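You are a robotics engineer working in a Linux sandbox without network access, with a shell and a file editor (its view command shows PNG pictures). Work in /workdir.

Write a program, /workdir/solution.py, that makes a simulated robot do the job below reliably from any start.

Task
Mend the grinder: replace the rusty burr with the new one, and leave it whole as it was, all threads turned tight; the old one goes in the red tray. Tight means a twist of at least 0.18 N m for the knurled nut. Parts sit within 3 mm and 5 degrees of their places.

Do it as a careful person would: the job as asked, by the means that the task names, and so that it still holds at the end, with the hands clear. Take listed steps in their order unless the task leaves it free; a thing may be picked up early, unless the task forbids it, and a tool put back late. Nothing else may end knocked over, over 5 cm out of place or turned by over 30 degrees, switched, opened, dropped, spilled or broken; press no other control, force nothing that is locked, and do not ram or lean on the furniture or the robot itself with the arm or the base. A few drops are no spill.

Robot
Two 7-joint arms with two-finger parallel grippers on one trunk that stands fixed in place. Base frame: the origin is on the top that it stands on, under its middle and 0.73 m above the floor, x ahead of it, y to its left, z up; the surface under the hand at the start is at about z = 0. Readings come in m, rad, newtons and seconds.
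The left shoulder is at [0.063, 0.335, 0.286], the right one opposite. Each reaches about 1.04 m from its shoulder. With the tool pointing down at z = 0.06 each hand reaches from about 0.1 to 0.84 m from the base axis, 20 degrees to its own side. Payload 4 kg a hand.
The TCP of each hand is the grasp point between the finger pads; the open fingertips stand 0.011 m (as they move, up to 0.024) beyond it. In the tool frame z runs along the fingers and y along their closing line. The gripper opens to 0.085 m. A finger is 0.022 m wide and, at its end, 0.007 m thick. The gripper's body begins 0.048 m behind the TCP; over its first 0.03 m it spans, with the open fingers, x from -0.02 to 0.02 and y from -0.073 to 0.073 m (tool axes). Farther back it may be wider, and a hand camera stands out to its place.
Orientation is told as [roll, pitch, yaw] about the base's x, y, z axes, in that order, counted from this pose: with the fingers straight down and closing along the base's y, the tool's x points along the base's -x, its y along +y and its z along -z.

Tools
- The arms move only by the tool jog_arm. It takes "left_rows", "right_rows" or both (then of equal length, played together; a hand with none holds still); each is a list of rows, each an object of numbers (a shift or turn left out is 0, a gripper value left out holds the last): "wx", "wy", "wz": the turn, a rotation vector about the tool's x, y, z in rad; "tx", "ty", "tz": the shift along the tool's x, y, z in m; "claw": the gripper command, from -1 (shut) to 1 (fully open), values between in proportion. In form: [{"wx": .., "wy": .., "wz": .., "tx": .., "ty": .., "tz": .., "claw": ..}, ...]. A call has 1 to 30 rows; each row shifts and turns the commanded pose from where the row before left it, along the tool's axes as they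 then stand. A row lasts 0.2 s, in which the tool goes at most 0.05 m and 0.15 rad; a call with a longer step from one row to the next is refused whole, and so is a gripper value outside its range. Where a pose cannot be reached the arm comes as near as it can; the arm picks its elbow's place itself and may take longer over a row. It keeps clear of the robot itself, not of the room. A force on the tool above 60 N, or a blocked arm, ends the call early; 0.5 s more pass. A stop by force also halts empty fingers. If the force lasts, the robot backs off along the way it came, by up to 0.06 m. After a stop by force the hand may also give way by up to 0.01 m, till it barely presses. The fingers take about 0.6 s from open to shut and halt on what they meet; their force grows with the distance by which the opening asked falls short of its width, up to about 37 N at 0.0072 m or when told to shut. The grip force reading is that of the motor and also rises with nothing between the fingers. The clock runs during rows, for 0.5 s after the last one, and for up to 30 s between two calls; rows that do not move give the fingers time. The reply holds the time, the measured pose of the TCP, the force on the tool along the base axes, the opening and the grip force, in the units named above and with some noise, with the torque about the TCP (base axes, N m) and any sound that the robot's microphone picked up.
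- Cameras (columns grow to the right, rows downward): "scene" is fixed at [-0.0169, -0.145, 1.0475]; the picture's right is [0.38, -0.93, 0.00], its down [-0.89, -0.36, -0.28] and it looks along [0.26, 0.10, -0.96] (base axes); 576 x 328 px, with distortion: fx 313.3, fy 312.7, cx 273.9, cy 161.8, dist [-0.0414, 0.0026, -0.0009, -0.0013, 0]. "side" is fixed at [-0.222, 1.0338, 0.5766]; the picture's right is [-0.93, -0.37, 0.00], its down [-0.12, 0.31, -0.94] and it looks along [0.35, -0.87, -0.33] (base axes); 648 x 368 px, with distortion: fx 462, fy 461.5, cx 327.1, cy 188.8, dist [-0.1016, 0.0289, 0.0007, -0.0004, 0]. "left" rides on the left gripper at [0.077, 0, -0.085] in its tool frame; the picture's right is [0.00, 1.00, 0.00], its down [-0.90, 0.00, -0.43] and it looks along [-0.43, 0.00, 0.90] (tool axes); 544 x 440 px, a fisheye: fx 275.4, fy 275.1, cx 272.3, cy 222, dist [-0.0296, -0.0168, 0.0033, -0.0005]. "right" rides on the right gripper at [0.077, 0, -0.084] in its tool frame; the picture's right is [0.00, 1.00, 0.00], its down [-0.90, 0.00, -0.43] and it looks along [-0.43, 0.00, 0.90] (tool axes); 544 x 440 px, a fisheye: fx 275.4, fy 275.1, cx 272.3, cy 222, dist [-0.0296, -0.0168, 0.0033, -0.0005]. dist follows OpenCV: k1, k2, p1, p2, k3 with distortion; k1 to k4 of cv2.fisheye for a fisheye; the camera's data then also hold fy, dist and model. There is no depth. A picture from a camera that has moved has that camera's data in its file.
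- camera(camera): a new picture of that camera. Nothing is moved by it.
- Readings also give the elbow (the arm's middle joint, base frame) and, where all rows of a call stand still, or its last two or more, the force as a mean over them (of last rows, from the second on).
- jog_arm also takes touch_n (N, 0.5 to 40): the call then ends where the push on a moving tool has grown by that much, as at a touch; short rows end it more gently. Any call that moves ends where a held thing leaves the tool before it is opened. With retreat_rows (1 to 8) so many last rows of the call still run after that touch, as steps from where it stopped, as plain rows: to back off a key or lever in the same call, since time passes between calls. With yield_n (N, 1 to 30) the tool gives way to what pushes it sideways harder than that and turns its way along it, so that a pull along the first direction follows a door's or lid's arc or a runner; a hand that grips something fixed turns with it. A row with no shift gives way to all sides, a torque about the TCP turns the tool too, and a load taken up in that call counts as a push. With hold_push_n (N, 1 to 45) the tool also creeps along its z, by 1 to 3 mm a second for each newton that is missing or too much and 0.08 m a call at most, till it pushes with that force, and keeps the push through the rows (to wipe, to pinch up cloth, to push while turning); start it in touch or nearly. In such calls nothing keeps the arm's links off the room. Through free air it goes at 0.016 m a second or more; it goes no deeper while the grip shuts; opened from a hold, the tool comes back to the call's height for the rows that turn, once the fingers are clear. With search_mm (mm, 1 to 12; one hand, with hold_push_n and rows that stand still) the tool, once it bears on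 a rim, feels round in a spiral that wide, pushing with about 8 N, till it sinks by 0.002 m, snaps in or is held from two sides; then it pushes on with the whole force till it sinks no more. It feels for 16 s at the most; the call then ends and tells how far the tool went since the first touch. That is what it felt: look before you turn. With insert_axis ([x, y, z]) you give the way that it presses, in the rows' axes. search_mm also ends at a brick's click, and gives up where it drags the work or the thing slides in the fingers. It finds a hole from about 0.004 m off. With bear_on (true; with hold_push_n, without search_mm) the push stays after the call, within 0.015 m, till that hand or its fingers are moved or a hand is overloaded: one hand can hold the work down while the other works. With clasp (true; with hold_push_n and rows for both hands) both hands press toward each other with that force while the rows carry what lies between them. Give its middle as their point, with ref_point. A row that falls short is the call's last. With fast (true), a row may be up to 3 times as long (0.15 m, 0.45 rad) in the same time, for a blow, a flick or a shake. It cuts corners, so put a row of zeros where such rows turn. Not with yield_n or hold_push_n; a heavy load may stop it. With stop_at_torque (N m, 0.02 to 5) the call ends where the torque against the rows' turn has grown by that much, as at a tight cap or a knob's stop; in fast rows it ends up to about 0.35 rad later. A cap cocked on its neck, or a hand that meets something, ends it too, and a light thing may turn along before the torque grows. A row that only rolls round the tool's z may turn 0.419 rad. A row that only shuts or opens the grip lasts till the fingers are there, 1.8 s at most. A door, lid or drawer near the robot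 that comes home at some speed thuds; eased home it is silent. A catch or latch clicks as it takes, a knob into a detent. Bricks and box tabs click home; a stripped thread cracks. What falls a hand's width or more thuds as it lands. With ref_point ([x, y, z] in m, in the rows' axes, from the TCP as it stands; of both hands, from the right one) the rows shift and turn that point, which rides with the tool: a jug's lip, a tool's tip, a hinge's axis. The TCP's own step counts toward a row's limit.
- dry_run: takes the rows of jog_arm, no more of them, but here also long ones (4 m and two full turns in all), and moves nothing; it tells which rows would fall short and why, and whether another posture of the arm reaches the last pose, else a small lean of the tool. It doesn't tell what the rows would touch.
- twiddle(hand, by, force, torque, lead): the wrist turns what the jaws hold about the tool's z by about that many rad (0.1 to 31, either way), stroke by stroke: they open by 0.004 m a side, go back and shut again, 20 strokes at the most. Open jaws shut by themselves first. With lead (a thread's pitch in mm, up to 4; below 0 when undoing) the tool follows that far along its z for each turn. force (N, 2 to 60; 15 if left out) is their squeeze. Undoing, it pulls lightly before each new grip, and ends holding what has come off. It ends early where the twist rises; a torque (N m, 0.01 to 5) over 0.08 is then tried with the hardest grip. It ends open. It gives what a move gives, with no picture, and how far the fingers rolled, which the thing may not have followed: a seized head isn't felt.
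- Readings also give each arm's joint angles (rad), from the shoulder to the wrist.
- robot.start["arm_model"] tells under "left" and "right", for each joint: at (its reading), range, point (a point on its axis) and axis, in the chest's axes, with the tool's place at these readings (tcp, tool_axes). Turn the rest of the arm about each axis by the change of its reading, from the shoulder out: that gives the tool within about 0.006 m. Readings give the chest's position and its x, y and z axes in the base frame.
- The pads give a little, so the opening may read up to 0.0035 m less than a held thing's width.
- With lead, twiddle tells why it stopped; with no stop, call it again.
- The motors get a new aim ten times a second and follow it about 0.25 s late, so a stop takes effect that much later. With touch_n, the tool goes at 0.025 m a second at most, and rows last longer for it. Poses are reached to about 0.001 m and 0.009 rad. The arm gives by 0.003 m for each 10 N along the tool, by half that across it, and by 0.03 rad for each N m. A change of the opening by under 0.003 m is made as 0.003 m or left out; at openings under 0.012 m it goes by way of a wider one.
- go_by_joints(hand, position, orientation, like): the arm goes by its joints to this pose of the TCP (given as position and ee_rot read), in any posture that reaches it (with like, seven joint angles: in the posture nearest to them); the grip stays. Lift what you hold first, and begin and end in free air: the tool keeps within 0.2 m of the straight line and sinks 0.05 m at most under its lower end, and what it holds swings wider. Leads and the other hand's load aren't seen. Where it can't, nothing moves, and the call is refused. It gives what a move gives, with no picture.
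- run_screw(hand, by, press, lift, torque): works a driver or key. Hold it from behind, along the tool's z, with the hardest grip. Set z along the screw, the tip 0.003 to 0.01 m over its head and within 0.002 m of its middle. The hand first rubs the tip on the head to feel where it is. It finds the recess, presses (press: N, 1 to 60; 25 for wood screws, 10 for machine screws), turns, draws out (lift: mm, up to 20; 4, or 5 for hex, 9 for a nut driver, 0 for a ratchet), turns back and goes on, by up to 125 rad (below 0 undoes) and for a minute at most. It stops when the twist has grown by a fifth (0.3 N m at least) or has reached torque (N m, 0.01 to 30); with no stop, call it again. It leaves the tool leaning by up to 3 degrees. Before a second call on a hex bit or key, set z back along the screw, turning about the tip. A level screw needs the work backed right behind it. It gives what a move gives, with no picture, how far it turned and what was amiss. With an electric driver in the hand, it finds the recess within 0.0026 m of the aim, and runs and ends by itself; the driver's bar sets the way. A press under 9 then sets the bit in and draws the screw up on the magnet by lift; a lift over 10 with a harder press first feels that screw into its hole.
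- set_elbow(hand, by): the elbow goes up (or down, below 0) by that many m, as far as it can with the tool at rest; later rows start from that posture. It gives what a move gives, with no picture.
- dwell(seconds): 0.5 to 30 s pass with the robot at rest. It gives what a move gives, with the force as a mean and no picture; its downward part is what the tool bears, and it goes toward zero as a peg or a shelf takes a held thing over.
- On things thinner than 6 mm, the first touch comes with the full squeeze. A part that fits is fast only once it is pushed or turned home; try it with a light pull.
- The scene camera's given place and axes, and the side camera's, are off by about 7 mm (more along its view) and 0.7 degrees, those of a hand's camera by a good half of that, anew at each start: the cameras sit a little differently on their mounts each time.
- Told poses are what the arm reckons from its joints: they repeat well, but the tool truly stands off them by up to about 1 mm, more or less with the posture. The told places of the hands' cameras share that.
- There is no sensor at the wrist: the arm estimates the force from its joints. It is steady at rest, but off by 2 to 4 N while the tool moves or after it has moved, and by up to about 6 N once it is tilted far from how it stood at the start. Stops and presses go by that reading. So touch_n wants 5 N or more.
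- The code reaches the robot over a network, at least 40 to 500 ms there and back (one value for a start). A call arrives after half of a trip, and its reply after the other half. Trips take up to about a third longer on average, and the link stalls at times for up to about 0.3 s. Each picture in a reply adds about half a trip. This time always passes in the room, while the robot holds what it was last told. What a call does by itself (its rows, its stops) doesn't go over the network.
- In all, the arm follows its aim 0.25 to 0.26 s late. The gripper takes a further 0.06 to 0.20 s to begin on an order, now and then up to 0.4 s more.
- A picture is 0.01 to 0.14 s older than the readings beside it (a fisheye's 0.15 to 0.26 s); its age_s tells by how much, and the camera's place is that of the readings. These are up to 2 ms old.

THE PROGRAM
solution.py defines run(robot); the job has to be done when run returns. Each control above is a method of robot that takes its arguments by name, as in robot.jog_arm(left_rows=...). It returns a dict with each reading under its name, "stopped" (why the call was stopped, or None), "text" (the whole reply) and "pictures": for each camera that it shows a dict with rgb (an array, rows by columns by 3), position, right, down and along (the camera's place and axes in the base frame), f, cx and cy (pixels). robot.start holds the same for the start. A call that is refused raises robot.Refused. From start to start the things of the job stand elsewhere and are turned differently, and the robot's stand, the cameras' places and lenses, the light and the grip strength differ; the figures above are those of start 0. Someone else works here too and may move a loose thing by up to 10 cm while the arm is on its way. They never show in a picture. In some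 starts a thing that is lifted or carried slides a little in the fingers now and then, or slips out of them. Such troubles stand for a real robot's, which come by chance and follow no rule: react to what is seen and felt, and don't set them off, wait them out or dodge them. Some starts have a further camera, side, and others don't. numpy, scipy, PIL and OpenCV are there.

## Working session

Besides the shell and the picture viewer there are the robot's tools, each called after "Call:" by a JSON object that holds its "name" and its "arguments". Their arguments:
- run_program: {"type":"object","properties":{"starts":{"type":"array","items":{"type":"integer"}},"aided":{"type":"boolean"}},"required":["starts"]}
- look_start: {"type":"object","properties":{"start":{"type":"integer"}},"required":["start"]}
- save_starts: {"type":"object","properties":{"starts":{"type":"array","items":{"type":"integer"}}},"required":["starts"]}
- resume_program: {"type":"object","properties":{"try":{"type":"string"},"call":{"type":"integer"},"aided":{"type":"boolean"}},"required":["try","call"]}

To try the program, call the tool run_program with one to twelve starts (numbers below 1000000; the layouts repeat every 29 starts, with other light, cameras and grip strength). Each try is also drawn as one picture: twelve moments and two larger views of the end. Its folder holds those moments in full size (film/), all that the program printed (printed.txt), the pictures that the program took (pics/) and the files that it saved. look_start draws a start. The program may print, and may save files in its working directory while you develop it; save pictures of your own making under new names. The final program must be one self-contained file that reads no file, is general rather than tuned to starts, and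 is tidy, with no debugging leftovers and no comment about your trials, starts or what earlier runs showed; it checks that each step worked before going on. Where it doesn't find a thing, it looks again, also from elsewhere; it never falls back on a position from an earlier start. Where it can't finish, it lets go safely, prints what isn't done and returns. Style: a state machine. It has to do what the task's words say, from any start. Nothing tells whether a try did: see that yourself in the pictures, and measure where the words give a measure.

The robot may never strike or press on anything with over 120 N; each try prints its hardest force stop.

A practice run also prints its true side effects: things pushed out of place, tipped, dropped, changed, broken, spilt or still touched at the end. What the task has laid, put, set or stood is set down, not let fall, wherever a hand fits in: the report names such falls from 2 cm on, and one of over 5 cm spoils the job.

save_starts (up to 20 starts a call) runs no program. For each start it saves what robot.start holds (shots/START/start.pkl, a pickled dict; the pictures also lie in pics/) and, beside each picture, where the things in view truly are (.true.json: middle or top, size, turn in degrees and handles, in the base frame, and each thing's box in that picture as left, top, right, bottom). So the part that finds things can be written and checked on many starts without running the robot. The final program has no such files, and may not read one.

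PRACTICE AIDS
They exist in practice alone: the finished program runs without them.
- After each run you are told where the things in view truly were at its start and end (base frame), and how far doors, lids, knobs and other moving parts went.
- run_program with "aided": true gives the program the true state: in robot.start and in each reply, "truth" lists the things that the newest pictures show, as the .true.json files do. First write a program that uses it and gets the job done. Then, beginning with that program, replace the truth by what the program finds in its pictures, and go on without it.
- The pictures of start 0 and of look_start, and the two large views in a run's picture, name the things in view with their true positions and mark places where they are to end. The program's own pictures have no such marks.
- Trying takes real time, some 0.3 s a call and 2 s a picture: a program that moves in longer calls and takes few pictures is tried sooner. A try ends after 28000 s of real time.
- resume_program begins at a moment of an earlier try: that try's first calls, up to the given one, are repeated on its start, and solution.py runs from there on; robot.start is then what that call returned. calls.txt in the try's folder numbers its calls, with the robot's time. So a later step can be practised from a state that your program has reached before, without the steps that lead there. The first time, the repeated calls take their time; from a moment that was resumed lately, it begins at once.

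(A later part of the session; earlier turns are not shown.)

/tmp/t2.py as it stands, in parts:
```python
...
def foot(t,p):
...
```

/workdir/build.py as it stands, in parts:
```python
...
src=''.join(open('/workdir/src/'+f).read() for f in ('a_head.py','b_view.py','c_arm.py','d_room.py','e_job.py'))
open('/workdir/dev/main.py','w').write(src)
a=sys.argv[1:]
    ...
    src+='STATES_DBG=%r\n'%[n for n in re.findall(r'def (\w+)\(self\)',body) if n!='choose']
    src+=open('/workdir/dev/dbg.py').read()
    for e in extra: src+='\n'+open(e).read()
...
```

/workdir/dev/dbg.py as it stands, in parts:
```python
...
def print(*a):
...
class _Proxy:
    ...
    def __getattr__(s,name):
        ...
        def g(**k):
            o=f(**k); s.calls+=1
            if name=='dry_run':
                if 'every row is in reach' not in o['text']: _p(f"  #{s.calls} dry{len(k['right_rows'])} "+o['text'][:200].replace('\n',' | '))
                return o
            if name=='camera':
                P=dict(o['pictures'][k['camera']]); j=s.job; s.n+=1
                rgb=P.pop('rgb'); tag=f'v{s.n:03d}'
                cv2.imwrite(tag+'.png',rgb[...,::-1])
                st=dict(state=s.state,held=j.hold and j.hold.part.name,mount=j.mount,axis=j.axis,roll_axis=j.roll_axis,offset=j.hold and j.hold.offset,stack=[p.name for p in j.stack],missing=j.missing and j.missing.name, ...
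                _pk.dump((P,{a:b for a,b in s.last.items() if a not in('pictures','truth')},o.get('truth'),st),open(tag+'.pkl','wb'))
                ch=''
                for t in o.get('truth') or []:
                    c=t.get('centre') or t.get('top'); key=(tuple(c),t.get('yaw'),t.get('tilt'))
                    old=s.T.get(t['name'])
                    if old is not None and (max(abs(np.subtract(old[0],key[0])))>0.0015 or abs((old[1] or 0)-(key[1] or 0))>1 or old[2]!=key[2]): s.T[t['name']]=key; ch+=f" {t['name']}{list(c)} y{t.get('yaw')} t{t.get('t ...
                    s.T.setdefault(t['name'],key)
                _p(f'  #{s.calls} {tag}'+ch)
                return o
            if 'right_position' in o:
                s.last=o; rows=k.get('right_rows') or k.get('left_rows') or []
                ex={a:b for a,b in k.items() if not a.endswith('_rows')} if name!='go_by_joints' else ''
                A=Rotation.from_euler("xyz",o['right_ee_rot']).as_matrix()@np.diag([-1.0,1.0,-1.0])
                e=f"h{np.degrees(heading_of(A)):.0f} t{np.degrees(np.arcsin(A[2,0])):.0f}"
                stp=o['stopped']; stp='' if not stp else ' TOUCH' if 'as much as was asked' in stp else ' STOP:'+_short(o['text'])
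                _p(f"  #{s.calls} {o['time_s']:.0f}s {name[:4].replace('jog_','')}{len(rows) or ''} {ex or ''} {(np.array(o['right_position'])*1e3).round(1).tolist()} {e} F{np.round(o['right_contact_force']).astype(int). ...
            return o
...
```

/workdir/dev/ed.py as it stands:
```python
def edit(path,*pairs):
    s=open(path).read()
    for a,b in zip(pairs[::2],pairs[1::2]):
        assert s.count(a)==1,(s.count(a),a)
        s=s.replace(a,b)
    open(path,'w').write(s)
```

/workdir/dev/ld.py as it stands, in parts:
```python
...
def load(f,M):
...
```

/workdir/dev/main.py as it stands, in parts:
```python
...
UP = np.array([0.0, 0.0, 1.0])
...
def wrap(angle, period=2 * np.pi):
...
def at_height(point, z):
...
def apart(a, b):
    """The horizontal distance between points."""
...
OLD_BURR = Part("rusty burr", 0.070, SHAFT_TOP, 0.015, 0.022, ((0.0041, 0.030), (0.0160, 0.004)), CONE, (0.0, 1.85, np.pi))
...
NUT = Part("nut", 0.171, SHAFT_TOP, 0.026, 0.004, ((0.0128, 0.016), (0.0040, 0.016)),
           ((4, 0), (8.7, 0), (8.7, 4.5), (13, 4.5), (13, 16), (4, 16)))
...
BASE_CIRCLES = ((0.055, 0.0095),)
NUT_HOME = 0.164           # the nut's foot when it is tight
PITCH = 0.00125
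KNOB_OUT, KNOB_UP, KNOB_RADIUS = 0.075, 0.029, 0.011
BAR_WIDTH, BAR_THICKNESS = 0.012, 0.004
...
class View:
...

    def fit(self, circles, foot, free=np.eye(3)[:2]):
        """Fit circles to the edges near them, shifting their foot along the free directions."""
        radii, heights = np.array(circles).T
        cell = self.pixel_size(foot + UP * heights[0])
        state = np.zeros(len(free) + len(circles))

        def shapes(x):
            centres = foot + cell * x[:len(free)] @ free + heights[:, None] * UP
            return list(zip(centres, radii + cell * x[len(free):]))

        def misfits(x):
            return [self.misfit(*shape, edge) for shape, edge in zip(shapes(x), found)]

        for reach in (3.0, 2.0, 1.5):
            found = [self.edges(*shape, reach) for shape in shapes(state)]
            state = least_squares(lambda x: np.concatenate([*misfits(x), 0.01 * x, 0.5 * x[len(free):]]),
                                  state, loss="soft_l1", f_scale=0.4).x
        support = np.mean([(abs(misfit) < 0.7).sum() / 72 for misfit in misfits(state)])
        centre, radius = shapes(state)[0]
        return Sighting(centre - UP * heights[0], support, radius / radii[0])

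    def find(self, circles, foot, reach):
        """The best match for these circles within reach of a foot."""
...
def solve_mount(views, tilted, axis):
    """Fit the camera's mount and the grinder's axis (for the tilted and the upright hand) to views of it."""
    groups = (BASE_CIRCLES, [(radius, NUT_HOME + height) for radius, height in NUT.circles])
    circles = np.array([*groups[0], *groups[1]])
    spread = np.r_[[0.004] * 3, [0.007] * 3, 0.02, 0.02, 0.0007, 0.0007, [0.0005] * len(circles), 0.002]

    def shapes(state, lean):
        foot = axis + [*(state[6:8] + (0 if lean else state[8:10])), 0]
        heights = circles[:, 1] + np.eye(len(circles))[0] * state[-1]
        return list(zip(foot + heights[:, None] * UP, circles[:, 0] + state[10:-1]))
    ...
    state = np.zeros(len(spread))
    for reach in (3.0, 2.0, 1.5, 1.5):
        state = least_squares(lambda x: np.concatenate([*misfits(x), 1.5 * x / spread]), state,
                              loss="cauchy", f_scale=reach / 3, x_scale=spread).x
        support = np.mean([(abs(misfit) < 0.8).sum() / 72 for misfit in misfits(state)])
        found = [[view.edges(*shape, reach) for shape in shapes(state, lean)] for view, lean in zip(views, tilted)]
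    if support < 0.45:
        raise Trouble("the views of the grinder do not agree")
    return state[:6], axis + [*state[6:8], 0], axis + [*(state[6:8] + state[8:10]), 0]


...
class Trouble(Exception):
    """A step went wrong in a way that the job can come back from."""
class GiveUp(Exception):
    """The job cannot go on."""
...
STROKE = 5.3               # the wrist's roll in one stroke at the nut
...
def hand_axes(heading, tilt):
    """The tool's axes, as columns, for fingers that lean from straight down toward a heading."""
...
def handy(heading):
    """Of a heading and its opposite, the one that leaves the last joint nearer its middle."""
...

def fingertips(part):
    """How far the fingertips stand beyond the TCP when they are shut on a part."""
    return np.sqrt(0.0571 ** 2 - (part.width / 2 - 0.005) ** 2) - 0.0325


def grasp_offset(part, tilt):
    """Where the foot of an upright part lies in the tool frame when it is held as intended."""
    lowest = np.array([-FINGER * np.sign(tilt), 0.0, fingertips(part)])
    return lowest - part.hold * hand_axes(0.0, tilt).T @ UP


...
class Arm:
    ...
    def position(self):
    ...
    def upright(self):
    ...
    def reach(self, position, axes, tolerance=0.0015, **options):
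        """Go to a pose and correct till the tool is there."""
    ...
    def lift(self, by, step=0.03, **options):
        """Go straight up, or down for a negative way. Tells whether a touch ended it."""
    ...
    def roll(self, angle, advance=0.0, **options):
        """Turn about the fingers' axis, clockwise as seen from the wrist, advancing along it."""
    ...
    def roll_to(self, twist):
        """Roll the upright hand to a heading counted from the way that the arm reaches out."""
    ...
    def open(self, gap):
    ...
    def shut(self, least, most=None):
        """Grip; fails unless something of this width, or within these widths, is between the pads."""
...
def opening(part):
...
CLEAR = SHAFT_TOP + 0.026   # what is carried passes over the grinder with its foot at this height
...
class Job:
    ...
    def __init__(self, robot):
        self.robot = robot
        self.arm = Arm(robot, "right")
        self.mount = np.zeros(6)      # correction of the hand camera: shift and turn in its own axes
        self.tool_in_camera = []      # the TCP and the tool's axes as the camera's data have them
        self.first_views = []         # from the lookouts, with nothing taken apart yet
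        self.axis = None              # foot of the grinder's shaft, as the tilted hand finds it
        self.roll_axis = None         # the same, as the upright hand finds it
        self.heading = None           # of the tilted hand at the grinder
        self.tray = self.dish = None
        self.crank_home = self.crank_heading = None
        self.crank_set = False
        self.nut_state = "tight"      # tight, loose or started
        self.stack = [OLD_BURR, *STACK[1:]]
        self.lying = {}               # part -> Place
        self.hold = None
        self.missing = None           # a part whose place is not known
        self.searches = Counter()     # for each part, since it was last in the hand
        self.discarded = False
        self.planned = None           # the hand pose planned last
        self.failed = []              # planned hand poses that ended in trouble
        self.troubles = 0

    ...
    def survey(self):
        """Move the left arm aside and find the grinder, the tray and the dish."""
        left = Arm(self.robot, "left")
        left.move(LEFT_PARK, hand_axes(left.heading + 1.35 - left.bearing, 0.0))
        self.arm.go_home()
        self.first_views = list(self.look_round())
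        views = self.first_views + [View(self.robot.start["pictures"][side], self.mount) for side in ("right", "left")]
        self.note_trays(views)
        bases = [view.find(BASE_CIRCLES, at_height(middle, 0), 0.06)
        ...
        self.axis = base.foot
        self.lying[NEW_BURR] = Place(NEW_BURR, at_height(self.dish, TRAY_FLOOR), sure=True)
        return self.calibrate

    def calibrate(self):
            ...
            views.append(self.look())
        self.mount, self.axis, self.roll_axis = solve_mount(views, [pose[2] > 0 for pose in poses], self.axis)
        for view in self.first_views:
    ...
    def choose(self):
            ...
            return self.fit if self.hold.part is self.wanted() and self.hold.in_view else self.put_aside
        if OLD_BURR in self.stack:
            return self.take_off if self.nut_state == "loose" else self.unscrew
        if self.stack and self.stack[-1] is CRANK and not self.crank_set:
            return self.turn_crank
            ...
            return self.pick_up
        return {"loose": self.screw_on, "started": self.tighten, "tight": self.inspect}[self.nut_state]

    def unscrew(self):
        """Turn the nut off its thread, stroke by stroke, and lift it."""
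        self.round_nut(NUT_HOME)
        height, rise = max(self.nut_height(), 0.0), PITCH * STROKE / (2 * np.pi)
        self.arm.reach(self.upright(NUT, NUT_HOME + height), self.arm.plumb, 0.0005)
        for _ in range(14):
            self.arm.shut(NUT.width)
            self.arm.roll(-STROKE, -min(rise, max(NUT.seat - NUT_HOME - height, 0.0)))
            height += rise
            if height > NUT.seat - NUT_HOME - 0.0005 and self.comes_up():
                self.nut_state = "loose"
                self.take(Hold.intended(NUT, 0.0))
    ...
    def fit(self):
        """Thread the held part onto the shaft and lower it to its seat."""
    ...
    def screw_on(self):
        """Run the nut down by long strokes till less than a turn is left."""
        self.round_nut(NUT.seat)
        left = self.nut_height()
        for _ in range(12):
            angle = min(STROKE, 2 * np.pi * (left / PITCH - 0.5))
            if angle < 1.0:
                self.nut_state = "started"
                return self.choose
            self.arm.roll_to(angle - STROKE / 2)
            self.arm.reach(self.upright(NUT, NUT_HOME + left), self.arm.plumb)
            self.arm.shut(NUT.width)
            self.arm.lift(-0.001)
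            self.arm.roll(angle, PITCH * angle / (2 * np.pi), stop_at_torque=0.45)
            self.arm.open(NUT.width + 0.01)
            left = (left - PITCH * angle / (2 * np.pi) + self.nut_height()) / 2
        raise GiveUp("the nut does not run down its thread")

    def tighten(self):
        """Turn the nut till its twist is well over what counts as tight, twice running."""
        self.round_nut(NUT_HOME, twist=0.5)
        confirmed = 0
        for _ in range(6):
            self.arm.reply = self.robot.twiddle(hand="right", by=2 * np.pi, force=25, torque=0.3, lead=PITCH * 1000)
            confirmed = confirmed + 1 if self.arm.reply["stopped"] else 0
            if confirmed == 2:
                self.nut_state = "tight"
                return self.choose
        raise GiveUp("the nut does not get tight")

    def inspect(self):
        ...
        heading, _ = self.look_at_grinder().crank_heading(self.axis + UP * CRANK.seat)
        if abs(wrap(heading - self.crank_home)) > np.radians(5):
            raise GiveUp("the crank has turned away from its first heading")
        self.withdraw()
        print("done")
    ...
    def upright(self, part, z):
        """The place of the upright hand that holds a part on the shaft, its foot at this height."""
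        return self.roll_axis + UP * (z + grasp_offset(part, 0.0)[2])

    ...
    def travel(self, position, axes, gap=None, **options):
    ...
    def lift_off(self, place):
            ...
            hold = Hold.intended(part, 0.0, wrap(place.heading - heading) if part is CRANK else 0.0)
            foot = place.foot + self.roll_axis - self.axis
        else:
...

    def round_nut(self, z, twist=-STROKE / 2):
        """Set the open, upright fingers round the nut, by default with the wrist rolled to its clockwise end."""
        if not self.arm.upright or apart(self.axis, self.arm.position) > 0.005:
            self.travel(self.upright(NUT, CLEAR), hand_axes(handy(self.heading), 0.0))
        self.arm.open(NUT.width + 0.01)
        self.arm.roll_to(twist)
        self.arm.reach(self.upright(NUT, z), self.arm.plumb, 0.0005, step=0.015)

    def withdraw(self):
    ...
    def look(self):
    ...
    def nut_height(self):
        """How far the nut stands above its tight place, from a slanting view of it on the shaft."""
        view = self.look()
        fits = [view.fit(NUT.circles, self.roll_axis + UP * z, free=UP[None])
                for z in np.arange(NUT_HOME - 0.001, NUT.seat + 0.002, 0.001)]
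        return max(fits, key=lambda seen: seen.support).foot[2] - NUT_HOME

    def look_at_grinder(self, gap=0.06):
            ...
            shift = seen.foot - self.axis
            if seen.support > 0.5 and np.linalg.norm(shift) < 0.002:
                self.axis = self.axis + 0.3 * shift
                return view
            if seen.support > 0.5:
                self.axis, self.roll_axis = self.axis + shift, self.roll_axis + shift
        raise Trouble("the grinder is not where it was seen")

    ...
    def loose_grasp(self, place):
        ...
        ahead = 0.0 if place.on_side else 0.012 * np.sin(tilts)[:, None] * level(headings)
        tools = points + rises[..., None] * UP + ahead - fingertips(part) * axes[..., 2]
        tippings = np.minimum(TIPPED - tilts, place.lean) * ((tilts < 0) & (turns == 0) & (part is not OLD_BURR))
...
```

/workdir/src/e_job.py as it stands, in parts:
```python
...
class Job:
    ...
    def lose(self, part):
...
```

```bash
cd /workdir && for s in 22 6 24 21 14 23; do echo --- $s; grep -E "crank_heading|grinder crank\[|spice grinder\[|^== (turn_crank|screw_on|tighten|inspect|unscrew)" runs/020_start$s/log.txt | sed -E 's/ (brass|hopper|ring|new|rusty|knurled)[a-z ]*\[[^;]*;//g' | cut -c1-150; done
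```

```text
--- 22
   .crank_heading 68.9 163
== unscrew held=None top=nut call 27
  #100 v013 grinder crank[0.137,0.136,0.02] y111.0 t0;
   .crank_heading 111.2 172
  #368 v065 grinder crank[0.295,0.091,0.222] y111.0 t0;
  #374 v066 grinder crank[0.295,0.092,0.202] y111.0 t0;
  #384 v067 grinder crank[0.294,0.092,0.168] y111.0 t3;
   .crank_heading 110.4 153
== turn_crank held=None top=crank call 386
   .crank_heading 111.0 149
  #397 v070 grinder crank[0.322,0.092,0.168] y69.0 t4;
   .crank_heading 68.8 137
== screw_on held=None top=nut call 423
  #472 v083 grinder crank[0.321,0.092,0.168] y70.0 t3;
  #479 v084 grinder crank[0.319,0.092,0.17] y72.0 t0;
== tighten held=None top=nut call 479
== inspect held=None top=nut call 486
   .crank_heading 71.4 163
--- 6
   .crank_heading 91.8 149
== unscrew held=None top=nut call 25
  #108 v013 grinder crank[0.144,0.176,0.02] y101.0 t0;
   .crank_heading 101.5 173
  #330 v060 grinder crank[0.266,0.039,0.223] y111.0 t1;
  #334 v061 grinder crank[0.266,0.039,0.201] y111.0 t1;
  #342 v062 grinder crank[0.266,0.04,0.169] y111.0 t3;
   .crank_heading 111.5 131
== turn_crank held=None top=crank call 344
   .crank_heading 111.5 133
  #359 v065 grinder crank[0.279,0.043,0.168] y91.0 t4;
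   .crank_heading 91.6 143
== screw_on held=None top=nut call 385
  #433 v078 grinder crank[0.28,0.042,0.168] y91.0 t3;
  #440 v079 grinder crank[0.28,0.041,0.17] y90.0 t0;
== tighten held=None top=nut call 456
== inspect held=None top=nut call 462
   .crank_heading 89.8 140
--- 24
   .crank_heading 100.3 137
== unscrew held=None top=nut call 27
  #104 v014 grinder crank[0.166,0.008,0.02] y131.0 t0;
  #290 v052 grinder crank[0.114,-0.032,0.013] y154.0 t77;
  #362 v063 grinder crank[0.142,0.122,0.011] y130.0 t90;
  #401 v065 grinder crank[0.136,0.155,0.02] y110.0 t0;
   .crank_heading 109.4 140
  #419 v069 grinder crank[0.276,0.093,0.221] y110.0 t0;
  #425 v070 grinder crank[0.275,0.092,0.2] y111.0 t0;
  #433 v071 grinder crank[0.276,0.094,0.169] y111.0 t3;
   .crank_heading 110.0 134
== turn_crank held=None top=crank call 435
   .crank_heading 110.2 151
  #446 v074 grinder crank[0.282,0.096,0.168] y101.0 t4;
   .crank_heading 100.8 158
== screw_on held=None top=nut call 472
  #521 v087 grinder crank[0.282,0.096,0.168] y101.0 t3;
  #528 v088 grinder crank[0.283,0.095,0.169] y100.0 t2;
== tighten held=None top=nut call 528
== inspect held=None top=nut call 535
  #539 v089 grinder crank[0.283,0.095,0.17] y99.0 t0;
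   .crank_heading 99.9 136
--- 21
   .crank_heading 90.4 167
== unscrew held=None top=nut call 26
  #105 v013 grinder crank[0.303,-0.103,0.02] y100.0 t0;
   .crank_heading 100.1 170
  #297 v053 grinder crank[0.235,0.08,0.224] y111.0 t0;
  #303 v054 grinder crank[0.234,0.079,0.202] y111.0 t1;
  #313 v055 grinder crank[0.234,0.08,0.168] y111.0 t4;
   .crank_heading 110.8 152
== turn_crank held=None top=crank call 315
   .crank_heading 110.3 141
  #330 v058 grinder crank[0.247,0.083,0.168] y91.0 t4;
   .crank_heading 92.0 147
   .crank_heading 90.3 151
== screw_on held=None top=nut call 365
  #378 v067 grinder crank[0.248,0.083,0.168] y89.0 t4;
  #413 v072 grinder crank[0.248,0.083,0.168] y89.0 t3;
  #420 v073 grinder crank[0.248,0.082,0.17] y89.0 t0;
--- 14
   .crank_heading 87.6 137
== unscrew held=None top=nut call 25
  #84 v013 grinder crank[0.227,0.044,0.168] y88.0 t4;
  #125 v021 grinder crank[0.329,0.178,0.02] y90.0 t0;
   .crank_heading 91.0 205
  #371 v073 grinder crank[0.208,0.04,0.223] y116.0 t0;
  #375 v074 grinder crank[0.209,0.04,0.201] y116.0 t0;
  #383 v075 grinder crank[0.209,0.04,0.168] y116.0 t4;
   .crank_heading 116.0 118
== turn_crank held=None top=crank call 385
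   .crank_heading 114.9 132
  #396 v078 grinder crank[0.227,0.044,0.168] y88.0 t4;
   .crank_heading 88.2 146
== screw_on held=None top=nut call 430
  #478 v093 grinder crank[0.227,0.044,0.168] y88.0 t3;
  #485 v094 grinder crank[0.227,0.043,0.17] y88.0 t0;
== tighten held=None top=nut call 485
== inspect held=None top=nut call 494
   .crank_heading 87.2 141
--- 23
   .crank_heading 97.2 120
== unscrew held=None top=nut call 26
  #102 v013 grinder crank[0.161,-0.076,0.02] y141.0 t0;
   .crank_heading 140.8 91
  #413 v076 grinder crank[0.217,0.047,0.223] y110.0 t0;
  #419 v077 grinder crank[0.218,0.048,0.201] y110.0 t0;
  #427 v078 grinder crank[0.217,0.049,0.169] y110.0 t3;
   .crank_heading 109.9 120
== turn_crank held=None top=crank call 429
   .crank_heading 109.0 132
  #441 v081 grinder crank[0.225,0.051,0.168] y98.0 t4;
   .crank_heading 97.6 136
== screw_on held=None top=nut call 465
  #512 v094 grinder crank[0.224,0.05,0.168] y98.0 t3;
  #519 v095 grinder crank[0.225,0.049,0.17] y98.0 t0;
  #558 v100 iron spice grinder[0.228,0.013,0.089] y101.0 t0; grinder crank[0.221,0.05,0.17] y100.0 t0;
```

```bash
cd /workdir && cp -r src /tmp/src_run020 && python - <<'E'
import sys; sys.path.insert(0,'dev')
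from ed import edit
edit('src/c_arm.py',
'''def fingertips(part):
    """How far the fingertips stand beyond the TCP when they are shut on a part."""
    return np.sqrt(0.0571 ** 2 - (part.width / 2 - 0.005) ** 2) - 0.0325''',
'''def fingertips(gap):
    """How far the fingertips stand beyond the TCP at an opening."""
    return np.sqrt(0.0571 ** 2 - (gap / 2 - 0.005) ** 2) - 0.0325''',
'fingertips(part)])','fingertips(part.width)])')
edit('src/e_job.py',
'fingertips(part) * axes','fingertips(part.width) * axes',
'''        self.roll_axis = None         # the same, as the upright hand finds it
''','''        self.upright_shift = None     # from there to where the upright hand finds it
''',
'self.mount, self.axis, self.roll_axis = solve_mount','self.mount, self.axis, self.upright_shift = solve_mount',
'foot = place.foot + self.roll_axis - self.axis','foot = place.foot + self.upright_shift',
'return self.roll_axis + UP * (z + grasp_offset(part, 0.0)[2])','return self.axis + self.upright_shift + UP * (z + grasp_offset(part, 0.0)[2])',
'''            if seen.support > 0.5 and np.linalg.norm(shift) < 0.002:
                self.axis = self.axis + 0.3 * shift
                return view
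            if seen.support > 0.5:
                self.axis, self.roll_axis = self.axis + shift, self.roll_axis + shift
''','''            if seen.support > 0.5 and np.linalg.norm(shift) < 0.001:
                self.axis = self.axis + 0.4 * shift
                return view
            if seen.support > 0.5:
                self.axis = seen.foot
''',
'''        view = self.look()
        fits = [view.fit(NUT.circles, self.roll_axis + UP * z, free=UP[None])
                for z in np.arange(NUT_HOME - 0.001, NUT.seat + 0.002, 0.001)]
        return max(fits, key=lambda seen: seen.support).foot[2] - NUT_HOME
''','''        home = NUT_HOME + NUT.height + fingertips(0.0)
        self.rise()
        self.travel(at_height(self.axis + self.upright_shift, home + 0.014), hand_axes(handy(self.heading), 0.0), gap=0.0)
        self.arm.lift(-0.022, step=0.001, touch_n=7)
        height = self.arm.position[2] - home
        self.arm.lift(0.008)
        return height
''',
'from a slanting view of it on the shaft','as the shut fingertips feel it',
'''        self.round_nut(NUT_HOME)
        height, rise = max(self.nut_height(), 0.0), PITCH * STROKE / (2 * np.pi)
        self.arm.reach(self.upright(NUT, NUT_HOME + height), self.arm.plumb, 0.0005)
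''','''        height, rise = np.clip(self.nut_height(), 0.0, NUT_WAY), PITCH * STROKE / (2 * np.pi)
        self.round_nut(NUT_HOME + height)
''',
'-min(rise, max(NUT.seat - NUT_HOME - height, 0.0))','-np.clip(NUT_WAY - height, 0.0, rise)',
'if height > NUT.seat - NUT_HOME - 0.0005 and','if height > NUT_WAY - 0.0005 and',
'''        """Run the nut down by long strokes till less than a turn is left."""
        self.round_nut(NUT.seat)
        left = self.nut_height()
        for _ in range(12):
            angle = min(STROKE, 2 * np.pi * (left / PITCH - 0.5))
            if angle < 1.0:
                self.nut_state = "started"
                return self.choose
            self.arm.roll_to(angle - STROKE / 2)
            self.arm.reach(self.upright(NUT, NUT_HOME + left), self.arm.plumb)
            self.arm.shut(NUT.width)
            self.arm.lift(-0.001)
            self.arm.roll(angle, PITCH * angle / (2 * np.pi), stop_at_torque=0.45)
            self.arm.open(NUT.width + 0.01)
            left = (left - PITCH * angle / (2 * np.pi) + self.nut_height()) / 2
        raise GiveUp("the nut does not run down its thread")
''','''        """Run the nut down by long strokes till it resists or about a turn is left."""
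        left, resisted = min(self.nut_height(), NUT_WAY), False
        self.nut_state = "started"
        while left > 1.2 * PITCH and not resisted:
            angle = min(STROKE, 2 * np.pi * (left / PITCH - 0.6))
            advance = PITCH * angle / (2 * np.pi)
            self.round_nut(NUT_HOME + left, angle - STROKE / 2, tolerance=0.0015)
            self.arm.shut(NUT.width)
            self.arm.lift(-0.001)
            resisted = self.arm.roll(angle, advance, stop_at_torque=0.45)
            self.arm.open(NUT.width + 0.01)
            left -= advance
        return self.tighten
''',
'''        return {"loose": self.screw_on, "started": self.tighten, "tight": self.inspect}[self.nut_state]
''','''        return self.screw_on
''',
'''            if confirmed == 2:
                self.nut_state = "tight"
                return self.choose
        raise GiveUp("the nut does not get tight")
''','''            if confirmed == 2:
                return self.inspect
        raise Trouble("the nut does not get tight")
''',
'''        self.round_nut(NUT_HOME, twist=0.5)
        if self.nut_height() > 0.003:
            self.nut_state = "started"
            raise Trouble("the nut is not down on the crank")
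''','''        if abs(self.nut_height()) > 0.002:
            raise Trouble("the nut is not down on the crank")
''',
'''        if abs(wrap(heading - self.crank_home)) > np.radians(5):
            raise GiveUp("the crank has turned away from its first heading")
''','''        self.crank_heading, self.crank_set = heading, abs(wrap(heading - self.crank_home)) < np.radians(4)
        if not self.crank_set:
            raise Trouble("the crank has turned away from its first heading")
''',
'''        if OLD_BURR in self.stack:
            return self.take_off if self.nut_state == "loose" else self.unscrew
''','''        if OLD_BURR in self.stack or (NUT in self.stack and not self.crank_set):
            return self.unscrew if self.threaded else self.take_off
''',
'''        self.nut_state = "tight"      # tight, loose or started
''','''        self.threaded = True          # the nut is on its thread
''',
'self.nut_state = "loose"','self.threaded = False',
'        self.nut_state = "started"\n','        self.threaded = True\n',
'''    def round_nut(self, z, twist=-STROKE / 2):
        """Set the open, upright fingers round the nut, by default with the wrist rolled to its clockwise end."""
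        if not self.arm.upright or apart(self.axis, self.arm.position) > 0.005:
            self.travel(self.upright(NUT, CLEAR), hand_axes(handy(self.heading), 0.0))
        self.arm.open(NUT.width + 0.01)
        self.arm.roll_to(twist)
        self.arm.reach(self.upright(NUT, z), self.arm.plumb, 0.0005, step=0.015)
''','''    def round_nut(self, z, twist, tolerance=0.0005):
        """Open the upright fingers, which are over the nut or round it, roll them and set them round it at a height."""
        self.arm.open(NUT.width + 0.01)
        self.arm.roll_to(twist)
        self.arm.reach(self.upright(NUT, z), self.arm.plumb, tolerance, step=0.015)
''',
'self.round_nut(NUT_HOME + height)','self.round_nut(NUT_HOME + height, -STROKE / 2)',
'''            resisted = self.arm.roll(angle, advance, stop_at_torque=0.45)
            self.arm.open(NUT.width + 0.01)
''','''            resisted = self.arm.roll(angle, advance, stop_at_torque=0.45)
''')
edit('src/a_head.py','PITCH = 0.00125\n','NUT_WAY = NUT.seat - NUT_HOME\nPITCH = 0.00125\n')
edit('src/b_view.py','axis + [*state[6:8], 0], axis + [*(state[6:8] + state[8:10]), 0]','axis + [*state[6:8], 0], np.array([*state[8:10], 0])',
'''    """Fit the camera's mount and the grinder's axis (for the tilted and the upright hand) to views of it."""''',
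'''    """Fit to views of the grinder: the camera's mount, the grinder's axis, and its shift for the upright hand."""''',
'''    def fit(self, circles, foot, free=np.eye(3)[:2]):
        """Fit circles to the edges near them, shifting their foot along the free directions."""''',
'''    def fit(self, circles, foot):
        """Fit circles to the edges near them, shifting their foot sideways."""''',
'state = np.zeros(len(free) + len(circles))','state = np.zeros(2 + len(circles))',
'centres = foot + cell * x[:len(free)] @ free + heights[:, None] * UP','centres = foot + cell * np.array([*x[:2], 0.0]) + heights[:, None] * UP',
'radii + cell * x[len(free):]','radii + cell * x[2:]',
'0.5 * x[len(free):]','0.5 * x[2:]')
edit('dev/dbg.py','roll_axis=j.roll_axis','upright_shift=j.upright_shift')
E
grep -n "nut_state\|roll_axis" src/*.py; python build.py dbg; python - <<'E'
import sys,glob,re
sys.path.insert(0,'/workdir/dev')
from ld import *
import main as M
from main import *
# scatter of the base's centre in look_at_grinder views
for d in sorted(glob.glob('/workdir/runs/020*')):
    out=[]
    for f in sorted(glob.glob(d+'/v*.pkl')):
        P,r,t,st=pickle.load(open(f,'rb'))
        if st['axis'] is None or st['held'] or st['state'] in('survey','calibrate'): continue
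        p=np.array(r['right_position'])
        A=Rotation.from_euler("xyz",r['right_ee_rot']).as_matrix()
        if apart(p,st['axis'])>0.003 or abs(p[2]-0.225)>0.003 or A[2,2]>0.9: continue
        v=load(f,M)[0]; s=v.find(BASE_CIRCLES,st['axis'],0.02)
        out.append(f"{st['state'][:4]}{(s.foot[:2]*1e3).round(1).tolist()}s{s.support:.2f}")
    print(d[-10:],' '.join(out).replace(', ',','))
E
```

```text
20_start14 sear[226.3,4.9]s0.93 take[226.3,4.6]s1.00 take[226.7,4.9]s0.97 take[226.5,4.6]s0.99 take[226.3,4.5]s0.94 fit[226.1,4.5]s1.00 sear[226.5,4.7]s1.00 fit[226.3,5.0]s1.00 fit[226.3,4.8]s0.97 fit[226.2,4.6]s0.97 fit[226.3,4.4]s0.94 turn[227.2,4.0]s0.90 turn[226.4,4.7]s0.92 fit[226.4,4.6]s0.93 insp[227.2,3.9]s0.92
20_start21 take[248.5,43.3]s1.00 take[248.2,43.7]s0.96 take[248.6,43.8]s0.94 take[247.9,43.5]s0.99 fit[248.1,43.7]s0.93 fit[248.3,43.4]s0.96 fit[248.0,43.9]s0.99 fit[248.3,43.4]s1.00 fit[248.3,43.8]s0.90 turn[248.6,43.9]s0.89 turn[247.8,43.7]s0.93 turn[248.0,43.4]s0.93 fit[248.3,43.6]s0.90
20_start22 take[307.5,56.2]s1.00 take[307.4,56.3]s0.97 take[307.4,56.1]s0.97 take[307.4,56.1]s0.99 fit[307.6,56.2]s0.94 fit[307.6,56.3]s1.00 fit[307.4,56.0]s0.99 fit[307.2,56.1]s0.94 fit[307.3,56.2]s0.92 turn[307.4,56.2]s0.94 turn[307.3,55.9]s0.90 fit[307.1,56.3]s0.93 insp[307.6,56.6]s0.93
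20_start23 take[229.6,10.8]s0.96 take[229.5,11.2]s0.94 take[229.3,11.2]s0.99 take[229.9,11.2]s0.97 fit[229.4,11.2]s0.97 sear[230.0,10.7]s1.00 fit[229.9,11.2]s0.96 fit[230.1,11.1]s0.97 fit[229.8,10.8]s0.94 fit[229.9,10.8]s0.92 turn[229.8,10.8]s0.90 turn[229.8,11.2]s0.94 fit[229.8,10.8]s0.92
20_start24 take[290.2,58.0]s0.96 take[290.5,57.9]s0.99 take[289.9,57.9]s1.00 take[290.1,57.9]s0.99 fit[289.8,58.4]s0.99 fit[289.5,57.9]s1.00 fit[289.9,58.2]s0.97 fit[290.1,58.1]s0.99 fit[290.7,57.9]s0.93 turn[290.3,57.9]s0.93 turn[290.1,57.9]s0.96 fit[290.2,57.8]s0.90 insp[289.5,58.1]s0.92
020_start6 take[280.7,1.3]s1.00 take[280.6,1.8]s0.97 take[280.8,2.5]s0.97 sear[280.1,2.9]s0.97 sear[280.0,2.8]s1.00 take[280.5,2.6]s1.00 take[280.2,2.6]s0.97 fit[279.8,2.4]s0.97 fit[280.4,1.6]s0.94 fit[280.1,2.3]s0.99 fit[279.8,2.1]s0.97 fit[280.1,1.9]s0.92 turn[280.0,1.9]s0.90 turn[280.0,2.2]s0.92 fit[280.1,1.9]s0.94 insp[280.4,1.8]s0.90
```

```bash
cd /workdir && python - <<'E'
import pickle,glob,numpy as np
for d in sorted(glob.glob('runs/020*')+glob.glob('runs/015*')):
    f=sorted(glob.glob(d+'/job*.pkl'))
    js=[pickle.load(open(x,'rb')) for x in f]
    j=[x for x in js if x['crank_home'] is not None][0]
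    P,r,t,st=pickle.load(open(d+'/v008.pkl','rb'))
    c=[x['centre'] for x in t if 'iron' in x['name']]
    print(d,c,(j['axis'][:2]*1e3).round(1),((j['roll_axis']-j['axis'])[:2]*1e3).round(1),(j['mount']*1e3).round(1), 'end',(js[-1]['axis'][:2]*1e3).round(1),(js[-1]['roll_axis'][:2]*1e3).round(1))
E
awk '/== unscrew/{f=1} /== put_aside/{exit} f' runs/020_start6/log.txt | cut -c1-150
```

```text
runs/015_start1 [[0.321, 0.101, 0.089]] [321.9  98.8] [-0.   1.4] [ 2.6 -1.4 -4.5 -2.5  2.4 -4.3] end [321.8  99. ] [321.9 100.2]
runs/015_start11 [[0.324, -0.004, 0.089]] [325.2  -3.8] [0.  1.1] [ 0.9 -0.5  3.4 -1.   0.1  6.8] end [325.8  -3.3] [325.2  -2.7]
runs/015_start12 [[0.229, 0.014, 0.089]] [229.1  14.2] [ 0.1 -0.2] [-0.4 -0.7 -0.7  5.1  1.3 -2.4] end [230.  14.] [229.2  14. ]
runs/015_start13 [[0.278, 0.049, 0.089]] [278.1  47.5] [-0.4  1.1] [ 1.8  2.4 -3.  -1.5  4.3  1. ] end [277.4  47.9] [277.7  48.6]
runs/015_start3 [[0.318, -0.028, 0.089]] [317.4 -29. ] [-0.6  1.1] [-2.8 -1.2  5.8 -3.4  5.9 -1.5] end [316.3 -28.8] [316.8 -27.9]
runs/015_start6 [[0.279, 0.005, 0.089]] [279.2   3.7] [-0.2  0.8] [-0.8 -1.   0.9 -6.8  4.  -7.4] end [279.6   4. ] [278.9   4.5]
runs/020_start14 [[0.226, 0.006, 0.089]] [226.2   5.3] [0.1 0.5] [-4.2  1.9 -4.2  5.   6.2 12.1] end [226.5   4.5] [226.2   5.8]
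runs/020_start21 [[0.247, 0.044, 0.089]] [248.3  43.3] [-0.4  1.2] [ 0.5  0.1 -2.8 -0.9 -3.8 -1.4] end [248.2  43.6] [247.9  44.5]
runs/020_start22 [[0.308, 0.056, 0.089]] [307.2  55.9] [0.3 0.3] [ 2.5 -0.6  1.8  3.5 -0.2  5.7] end [307.3  56.2] [307.5  56.2]
runs/020_start23 [[0.231, 0.012, 0.089]] [230.4  11. ] [-0.5  1.3] [ 0.7 -0.2 -4.6  5.2 -3.8  1.6] end [229.8  10.9] [229.9  12.3]
runs/020_start24 [[0.289, 0.058, 0.089]] [290.1  58.1] [-0.1  0.1] [-2.3 -4.1  3.9 -5.9 -4.7  8.1] end [290.2  57.9] [290.   58.2]
runs/020_start6 [[0.279, 0.005, 0.089]] [279.4   4. ] [-0.4  0.5] [-0.8 -1.   1.5 -6.8  4.4 -9.2] end [280.1   2. ] [280.2   1.8]
== unscrew held=None top=nut call 25
  #26 36s 1  [278.5,4.2,219.6] h-45 t0 F[0,0,0] g36.3 q[1.2,0.3,0.3,-1.7]
  #27 37s 3  [278.1,3.6,220.1] h-95 t-0 F[0,-1,0] g36.3 q[1.7,0.4,1.0,-2.2]
  #28 38s 3  [279.7,3.9,191.5] h-94 t-0 F[0,-1,-1] g36.3 q[1.7,0.5,1.0,-2.2]
  #29 39s 2  [279.5,4.8,191.7] h-95 t0 F[-1,-2,-2] g36.3 q[1.7,0.5,1.0,-2.2]
  #30 40s 2  [279.4,4.8,191.7] h-95 t0 F[-1,-1,-2] g36.3 q[1.7,0.5,1.0,-2.2]
  #31 41s 2  [277.9,4.7,192.6] h-94 t-0 F[-1,-2,-2] g36.3 q[1.7,0.5,1.0,-2.2]
  #32 42s 2  [279.3,5.2,191.9] h-95 t0 F[-1,-2,-2] g36.3 q[1.7,0.5,1.0,-2.2]
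  #33 v012
   .nut_height 2.59
  #34 44s 2  [278.6,3.3,194.6] h-95 t-0 F[-1,-2,-1] g36.3 q[1.7,0.5,1.0,-2.2]
  #35 44s 2  [279.6,4.2,194.7] h-95 t-0 F[-1,-1,-1] g36.3 q[1.7,0.5,1.0,-2.2]
  #36 46s 2  [278.7,5.2,194.7] h-95 t0 F[-2,-2,0] g36.3 q[1.7,0.5,1.0,-2.2]
  #37 46s 2  [278.6,5.1,194.8] h-95 t0 F[-2,-1,-1] g36.3 q[1.7,0.5,1.0,-2.2]
  #38 48s 2  [279.5,4.6,194.8] h-95 t0 F[-2,-2,0] g36.3 q[1.7,0.5,1.0,-2.2]
  #39 48s 1  [278.5,4.0,195.1] h-95 t0 F[-4,-2,1] g26.5 q[1.7,0.5,1.0,-2.2]
  #40 53s 14  [278.9,4.0,196.0] h209 t0 F[-6,2,-2] g25.6 q[0.2,1.0,-1.7,1.7]
  #41 55s 1  [278.6,4.0,196.0] h209 t0 F[-1,1,-1] g35.7 q[0.2,1.0,-1.7,1.7]
  #42 59s 13  [279.3,4.0,195.8] h-95 t-0 F[0,1,-1] g35.7 q[1.9,0.9,1.6,-1.7]
  #43 60s 1  [278.5,4.2,195.6] h-95 t0 F[-2,1,-1] g26.9 q[1.9,0.9,1.6,-1.7]
  #44 65s 14  [278.7,3.9,196.9] h209 t-0 F[-6,2,1] g26.9 q[0.2,1.0,-1.6,1.7]
  #45 66s 1  [278.9,3.8,196.9] h209 t-0 F[-1,3,0] g35.7 q[0.2,1.0,-1.6,1.7]
  #46 71s 13  [278.8,4.1,196.8] h-95 t-0 F[1,1,0] g35.7 q[1.9,0.8,1.5,-1.8]
  #47 72s 1  [278.2,3.9,196.6] h-94 t-0 F[-2,1,0] g26.0 q[1.9,0.8,1.5,-1.8]
  #48 77s 14  [279.0,3.5,197.7] h210 t-0 F[-4,-2,-1] g26.0 q[0.2,1.1,-1.7,1.6]
  #49 78s 1  [279.4,3.6,198.0] h210 t-0 F[0,0,-1] g35.9 q[0.2,1.1,-1.7,1.6]
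  #50 83s 13  [279.2,4.6,198.1] h-95 t-0 F[-1,0,2] g35.9 q[1.9,0.9,1.6,-1.7]
  #51 84s 1  [278.8,4.4,197.9] h-95 t-0 F[0,3,2] g26.9 q[1.9,0.9,1.6,-1.7]
  #52 88s 14  [279.7,3.5,198.7] h209 t0 F[-1,-3,-3] g26.9 q[0.2,1.0,-1.7,1.7]
  #53 90s 11 {touch_n: 6} [279.7,3.5,198.7] h209 t-0 F[-2,-1,-3] g26.9 q[0.2,1.0,-1.7,1.7] TOUCH
  #54 91s dwel {seconds: 0.5} [279.7,3.5,198.7] h209 t0 F[-1,-3,-3] g26.9 q[0.2,1.0,-1.7,1.7]
  #55 92s 1  [279.7,3.5,198.7] h209 t0 F[-1,-3,-3] g26.9 q[0.2,1.0,-1.7,1.7]
  #56 93s 1  [279.9,3.7,199.0] h209 t-0 F[1,1,-1] g35.7 q[0.2,1.0,-1.7,1.7]
  #57 98s 13  [279.0,4.3,199.3] h-95 t-0 F[0,1,0] g35.7 q[1.9,0.8,1.6,-1.8]
  #58 99s 1  [278.9,4.3,198.6] h-95 t-0 F[1,1,0] g26.5 q[1.9,0.8,1.6,-1.8]
  #59 104s 14  [279.2,3.3,199.4] h209 t0 F[-4,-3,-2] g26.0 q[0.2,1.0,-1.6,1.7]
  #60 106s 11 {touch_n: 6} [279.1,3.2,199.4] h210 t0 F[-3,-1,-1] g26.0 q[0.2,1.0,-1.6,1.7] TOUCH
  #61 106s dwel {seconds: 0.5} [279.2,3.3,199.4] h210 t0 F[-4,-3,-1] g26.0 q[0.2,1.0,-1.6,1.7]
  #62 107s 1  [279.2,3.3,199.4] h209 t0 F[-4,-2,-1] g26.0 q[0.2,1.0,-1.6,1.7]
  #63 109s 1  [279.4,3.4,199.4] h210 t0 F[0,0,-1] g35.9 q[0.2,1.0,-1.6,1.7]
  #64 114s 13  [279.4,3.8,199.5] h-95 t-0 F[-1,1,1] g35.9 q[1.9,0.8,1.6,-1.7]
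  #65 115s 1  [278.9,3.7,199.7] h-95 t-0 F[-3,2,1] g26.9 q[1.9,0.8,1.6,-1.7]
  #66 120s 13  [278.8,3.2,200.5] h209 t-0 F[-3,-3,2] g26.9 q[0.2,1.0,-1.6,1.7]
  #67 122s 11 {touch_n: 6} [278.9,3.2,200.5] h209 t0 F[-2,0,-1] g26.9 q[0.2,1.0,-1.6,1.7] TOUCH
  #68 123s dwel {seconds: 0.5} [278.9,3.2,200.5] h209 t0 F[-2,-1,-1] g26.9 q[0.2,1.0,-1.6,1.7]
  #69 124s 1  [278.9,3.2,200.5] h209 t0 F[-2,0,-1] g26.9 q[0.2,1.0,-1.6,1.7]
  #70 125s 1  [279.8,4.0,200.4] h208 t0 F[0,2,0] g35.7 q[0.2,1.0,-1.6,1.7]
  #71 129s 13  [278.9,4.1,200.9] h-95 t-0 F[0,0,1] g35.7 q[1.9,0.9,1.7,-1.7]
  #72 130s 1  [279.0,4.1,200.4] h-95 t0 F[0,0,1] g26.5 q[1.9,0.9,1.7,-1.7]
  #73 135s 13  [279.2,3.2,201.1] h210 t-0 F[-3,-2,1] g26.0 q[0.2,1.0,-1.7,1.7]
  #74 136s 11 {touch_n: 6} [279.1,3.2,201.1] h210 t-0 F[-1,0,0] g26.0 q[0.2,1.0,-1.7,1.7] TOUCH
  #75 138s dwel {seconds: 0.5} [279.1,3.2,201.1] h210 t-0 F[-1,0,0] g26.0 q[0.2,1.0,-1.7,1.7]
  #76 138s 1  [279.2,3.2,201.1] h210 t-0 F[-1,0,0] g26.0 q[0.2,1.0,-1.7,1.7]
  #77 139s 1  [279.3,4.3,201.6] h209 t-0 F[1,0,0] g35.9 q[0.2,1.0,-1.7,1.7]
  #78 144s 13  [279.3,4.8,201.0] h-94 t-0 F[1,1,0] g35.9 q[1.9,0.9,1.6,-1.7]
  #79 145s 1  [279.0,3.9,200.5] h-94 t-0 F[1,0,0] g26.9 q[1.9,0.9,1.6,-1.7]
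  #80 149s 13  [279.2,3.5,200.6] h209 t-0 F[-1,-1,-1] g26.9 q[0.2,1.0,-1.7,1.7]
  #81 152s 11 {touch_n: 6} [279.7,4.1,207.8] h209 t-0 F[0,-1,-1] g26.9 q[0.2,1.0,-1.7,1.7]
  #82 153s 4  [279.2,3.8,238.1] h209 t-0 F[-1,1,0] g26.9 q[0.2,1.0,-1.7,1.7]
```

```bash
cd /workdir && python - <<'E'
import sys; sys.path.insert(0,'dev')
from ed import edit
edit('src/e_job.py','np.linalg.norm(shift) < 0.001:','np.linalg.norm(shift) < 0.002:')
E
python build.py dbg && python -c "import sys; sys.path.insert(0,'dev'); import main" && sed -n '/def choose/,/def take_off/p;/def screw_on/,/def recover/p' src/e_job.py
```

```text
    def choose(self):
        """Pick the next step from what is on the grinder, on the table and in the hand."""
        if self.missing:
            return self.search
        if self.hold and self.hold.part is OLD_BURR:
            return self.discard
        if self.hold:
            return self.fit if self.hold.part is self.wanted() and self.hold.in_view else self.put_aside
        if OLD_BURR in self.stack or (NUT in self.stack and not self.crank_set):
            return self.unscrew if self.threaded else self.take_off
        if self.stack and self.stack[-1] is CRANK and not self.crank_set:
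            return self.turn_crank
        if self.wanted():
            return self.pick_up
        return self.screw_on

    def unscrew(self):
        """Turn the nut off its thread, stroke by stroke, and lift it."""
        height, rise = np.clip(self.nut_height(), 0.0, NUT_WAY), PITCH * STROKE / (2 * np.pi)
        self.round_nut(NUT_HOME + height, -STROKE / 2)
        for _ in range(14):
            self.arm.shut(NUT.width)
            self.arm.roll(-STROKE, -np.clip(NUT_WAY - height, 0.0, rise))
            height += rise
            if height > NUT_WAY - 0.0005 and self.comes_up():
                self.threaded = False
                self.take(Hold.intended(NUT, 0.0))
                self.arm.lift(0.03, step=0.01)
                return self.choose
            self.arm.open(NUT.width + 0.01)
            self.arm.roll_to(-STROKE / 2)
        raise GiveUp("the nut does not come off")

    def take_off(self):
    def screw_on(self):
        """Run the nut down by long strokes till it resists or about a turn is left."""
        left, resisted = min(self.nut_height(), NUT_WAY), False
        self.threaded = True
        while left > 1.2 * PITCH and not resisted:
            angle = min(STROKE, 2 * np.pi * (left / PITCH - 0.6))
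            advance = PITCH * angle / (2 * np.pi)
            self.round_nut(NUT_HOME + left, angle - STROKE / 2, tolerance=0.0015)
            self.arm.shut(NUT.width)
            self.arm.lift(-0.001)
            resisted = self.arm.roll(angle, advance, stop_at_torque=0.45)
            left -= advance
        return self.tighten

    def tighten(self):
        """Turn the nut till its twist is well over what counts as tight, twice running."""
        self.round_nut(NUT_HOME, twist=0.5)
        confirmed = 0
        for _ in range(6):
            self.arm.reply = self.robot.twiddle(hand="right", by=2 * np.pi, force=25, torque=0.3, lead=PITCH * 1000)
            confirmed = confirmed + 1 if self.arm.reply["stopped"] else 0
            if confirmed == 2:
                return self.inspect
        raise Trouble("the nut does not get tight")

    def inspect(self):
        """Check that the nut and the crank sit as they did at first, and take the hand away."""
        if abs(self.nut_height()) > 0.002:
            raise Trouble("the nut is not down on the crank")
        heading, _ = self.look_at_grinder().crank_heading(self.axis + UP * CRANK.seat)
        self.crank_heading, self.crank_set = heading, abs(wrap(heading - self.crank_home)) < np.radians(4)
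        if not self.crank_set:
            raise Trouble("the crank has turned away from its first heading")
        self.withdraw()
        print("done")

    def recover(self):
```

```bash
cd /workdir && python - <<'E'
import sys; sys.path.insert(0,'dev')
from ed import edit
edit('src/e_job.py','''        self.threaded = True
        while left''','''        if left < -0.002:
            self.threaded = False
            self.lose(self.stack.pop())
        self.threaded = True
        while left''')
E
python build.py dbg
```

```text
(no output)
```

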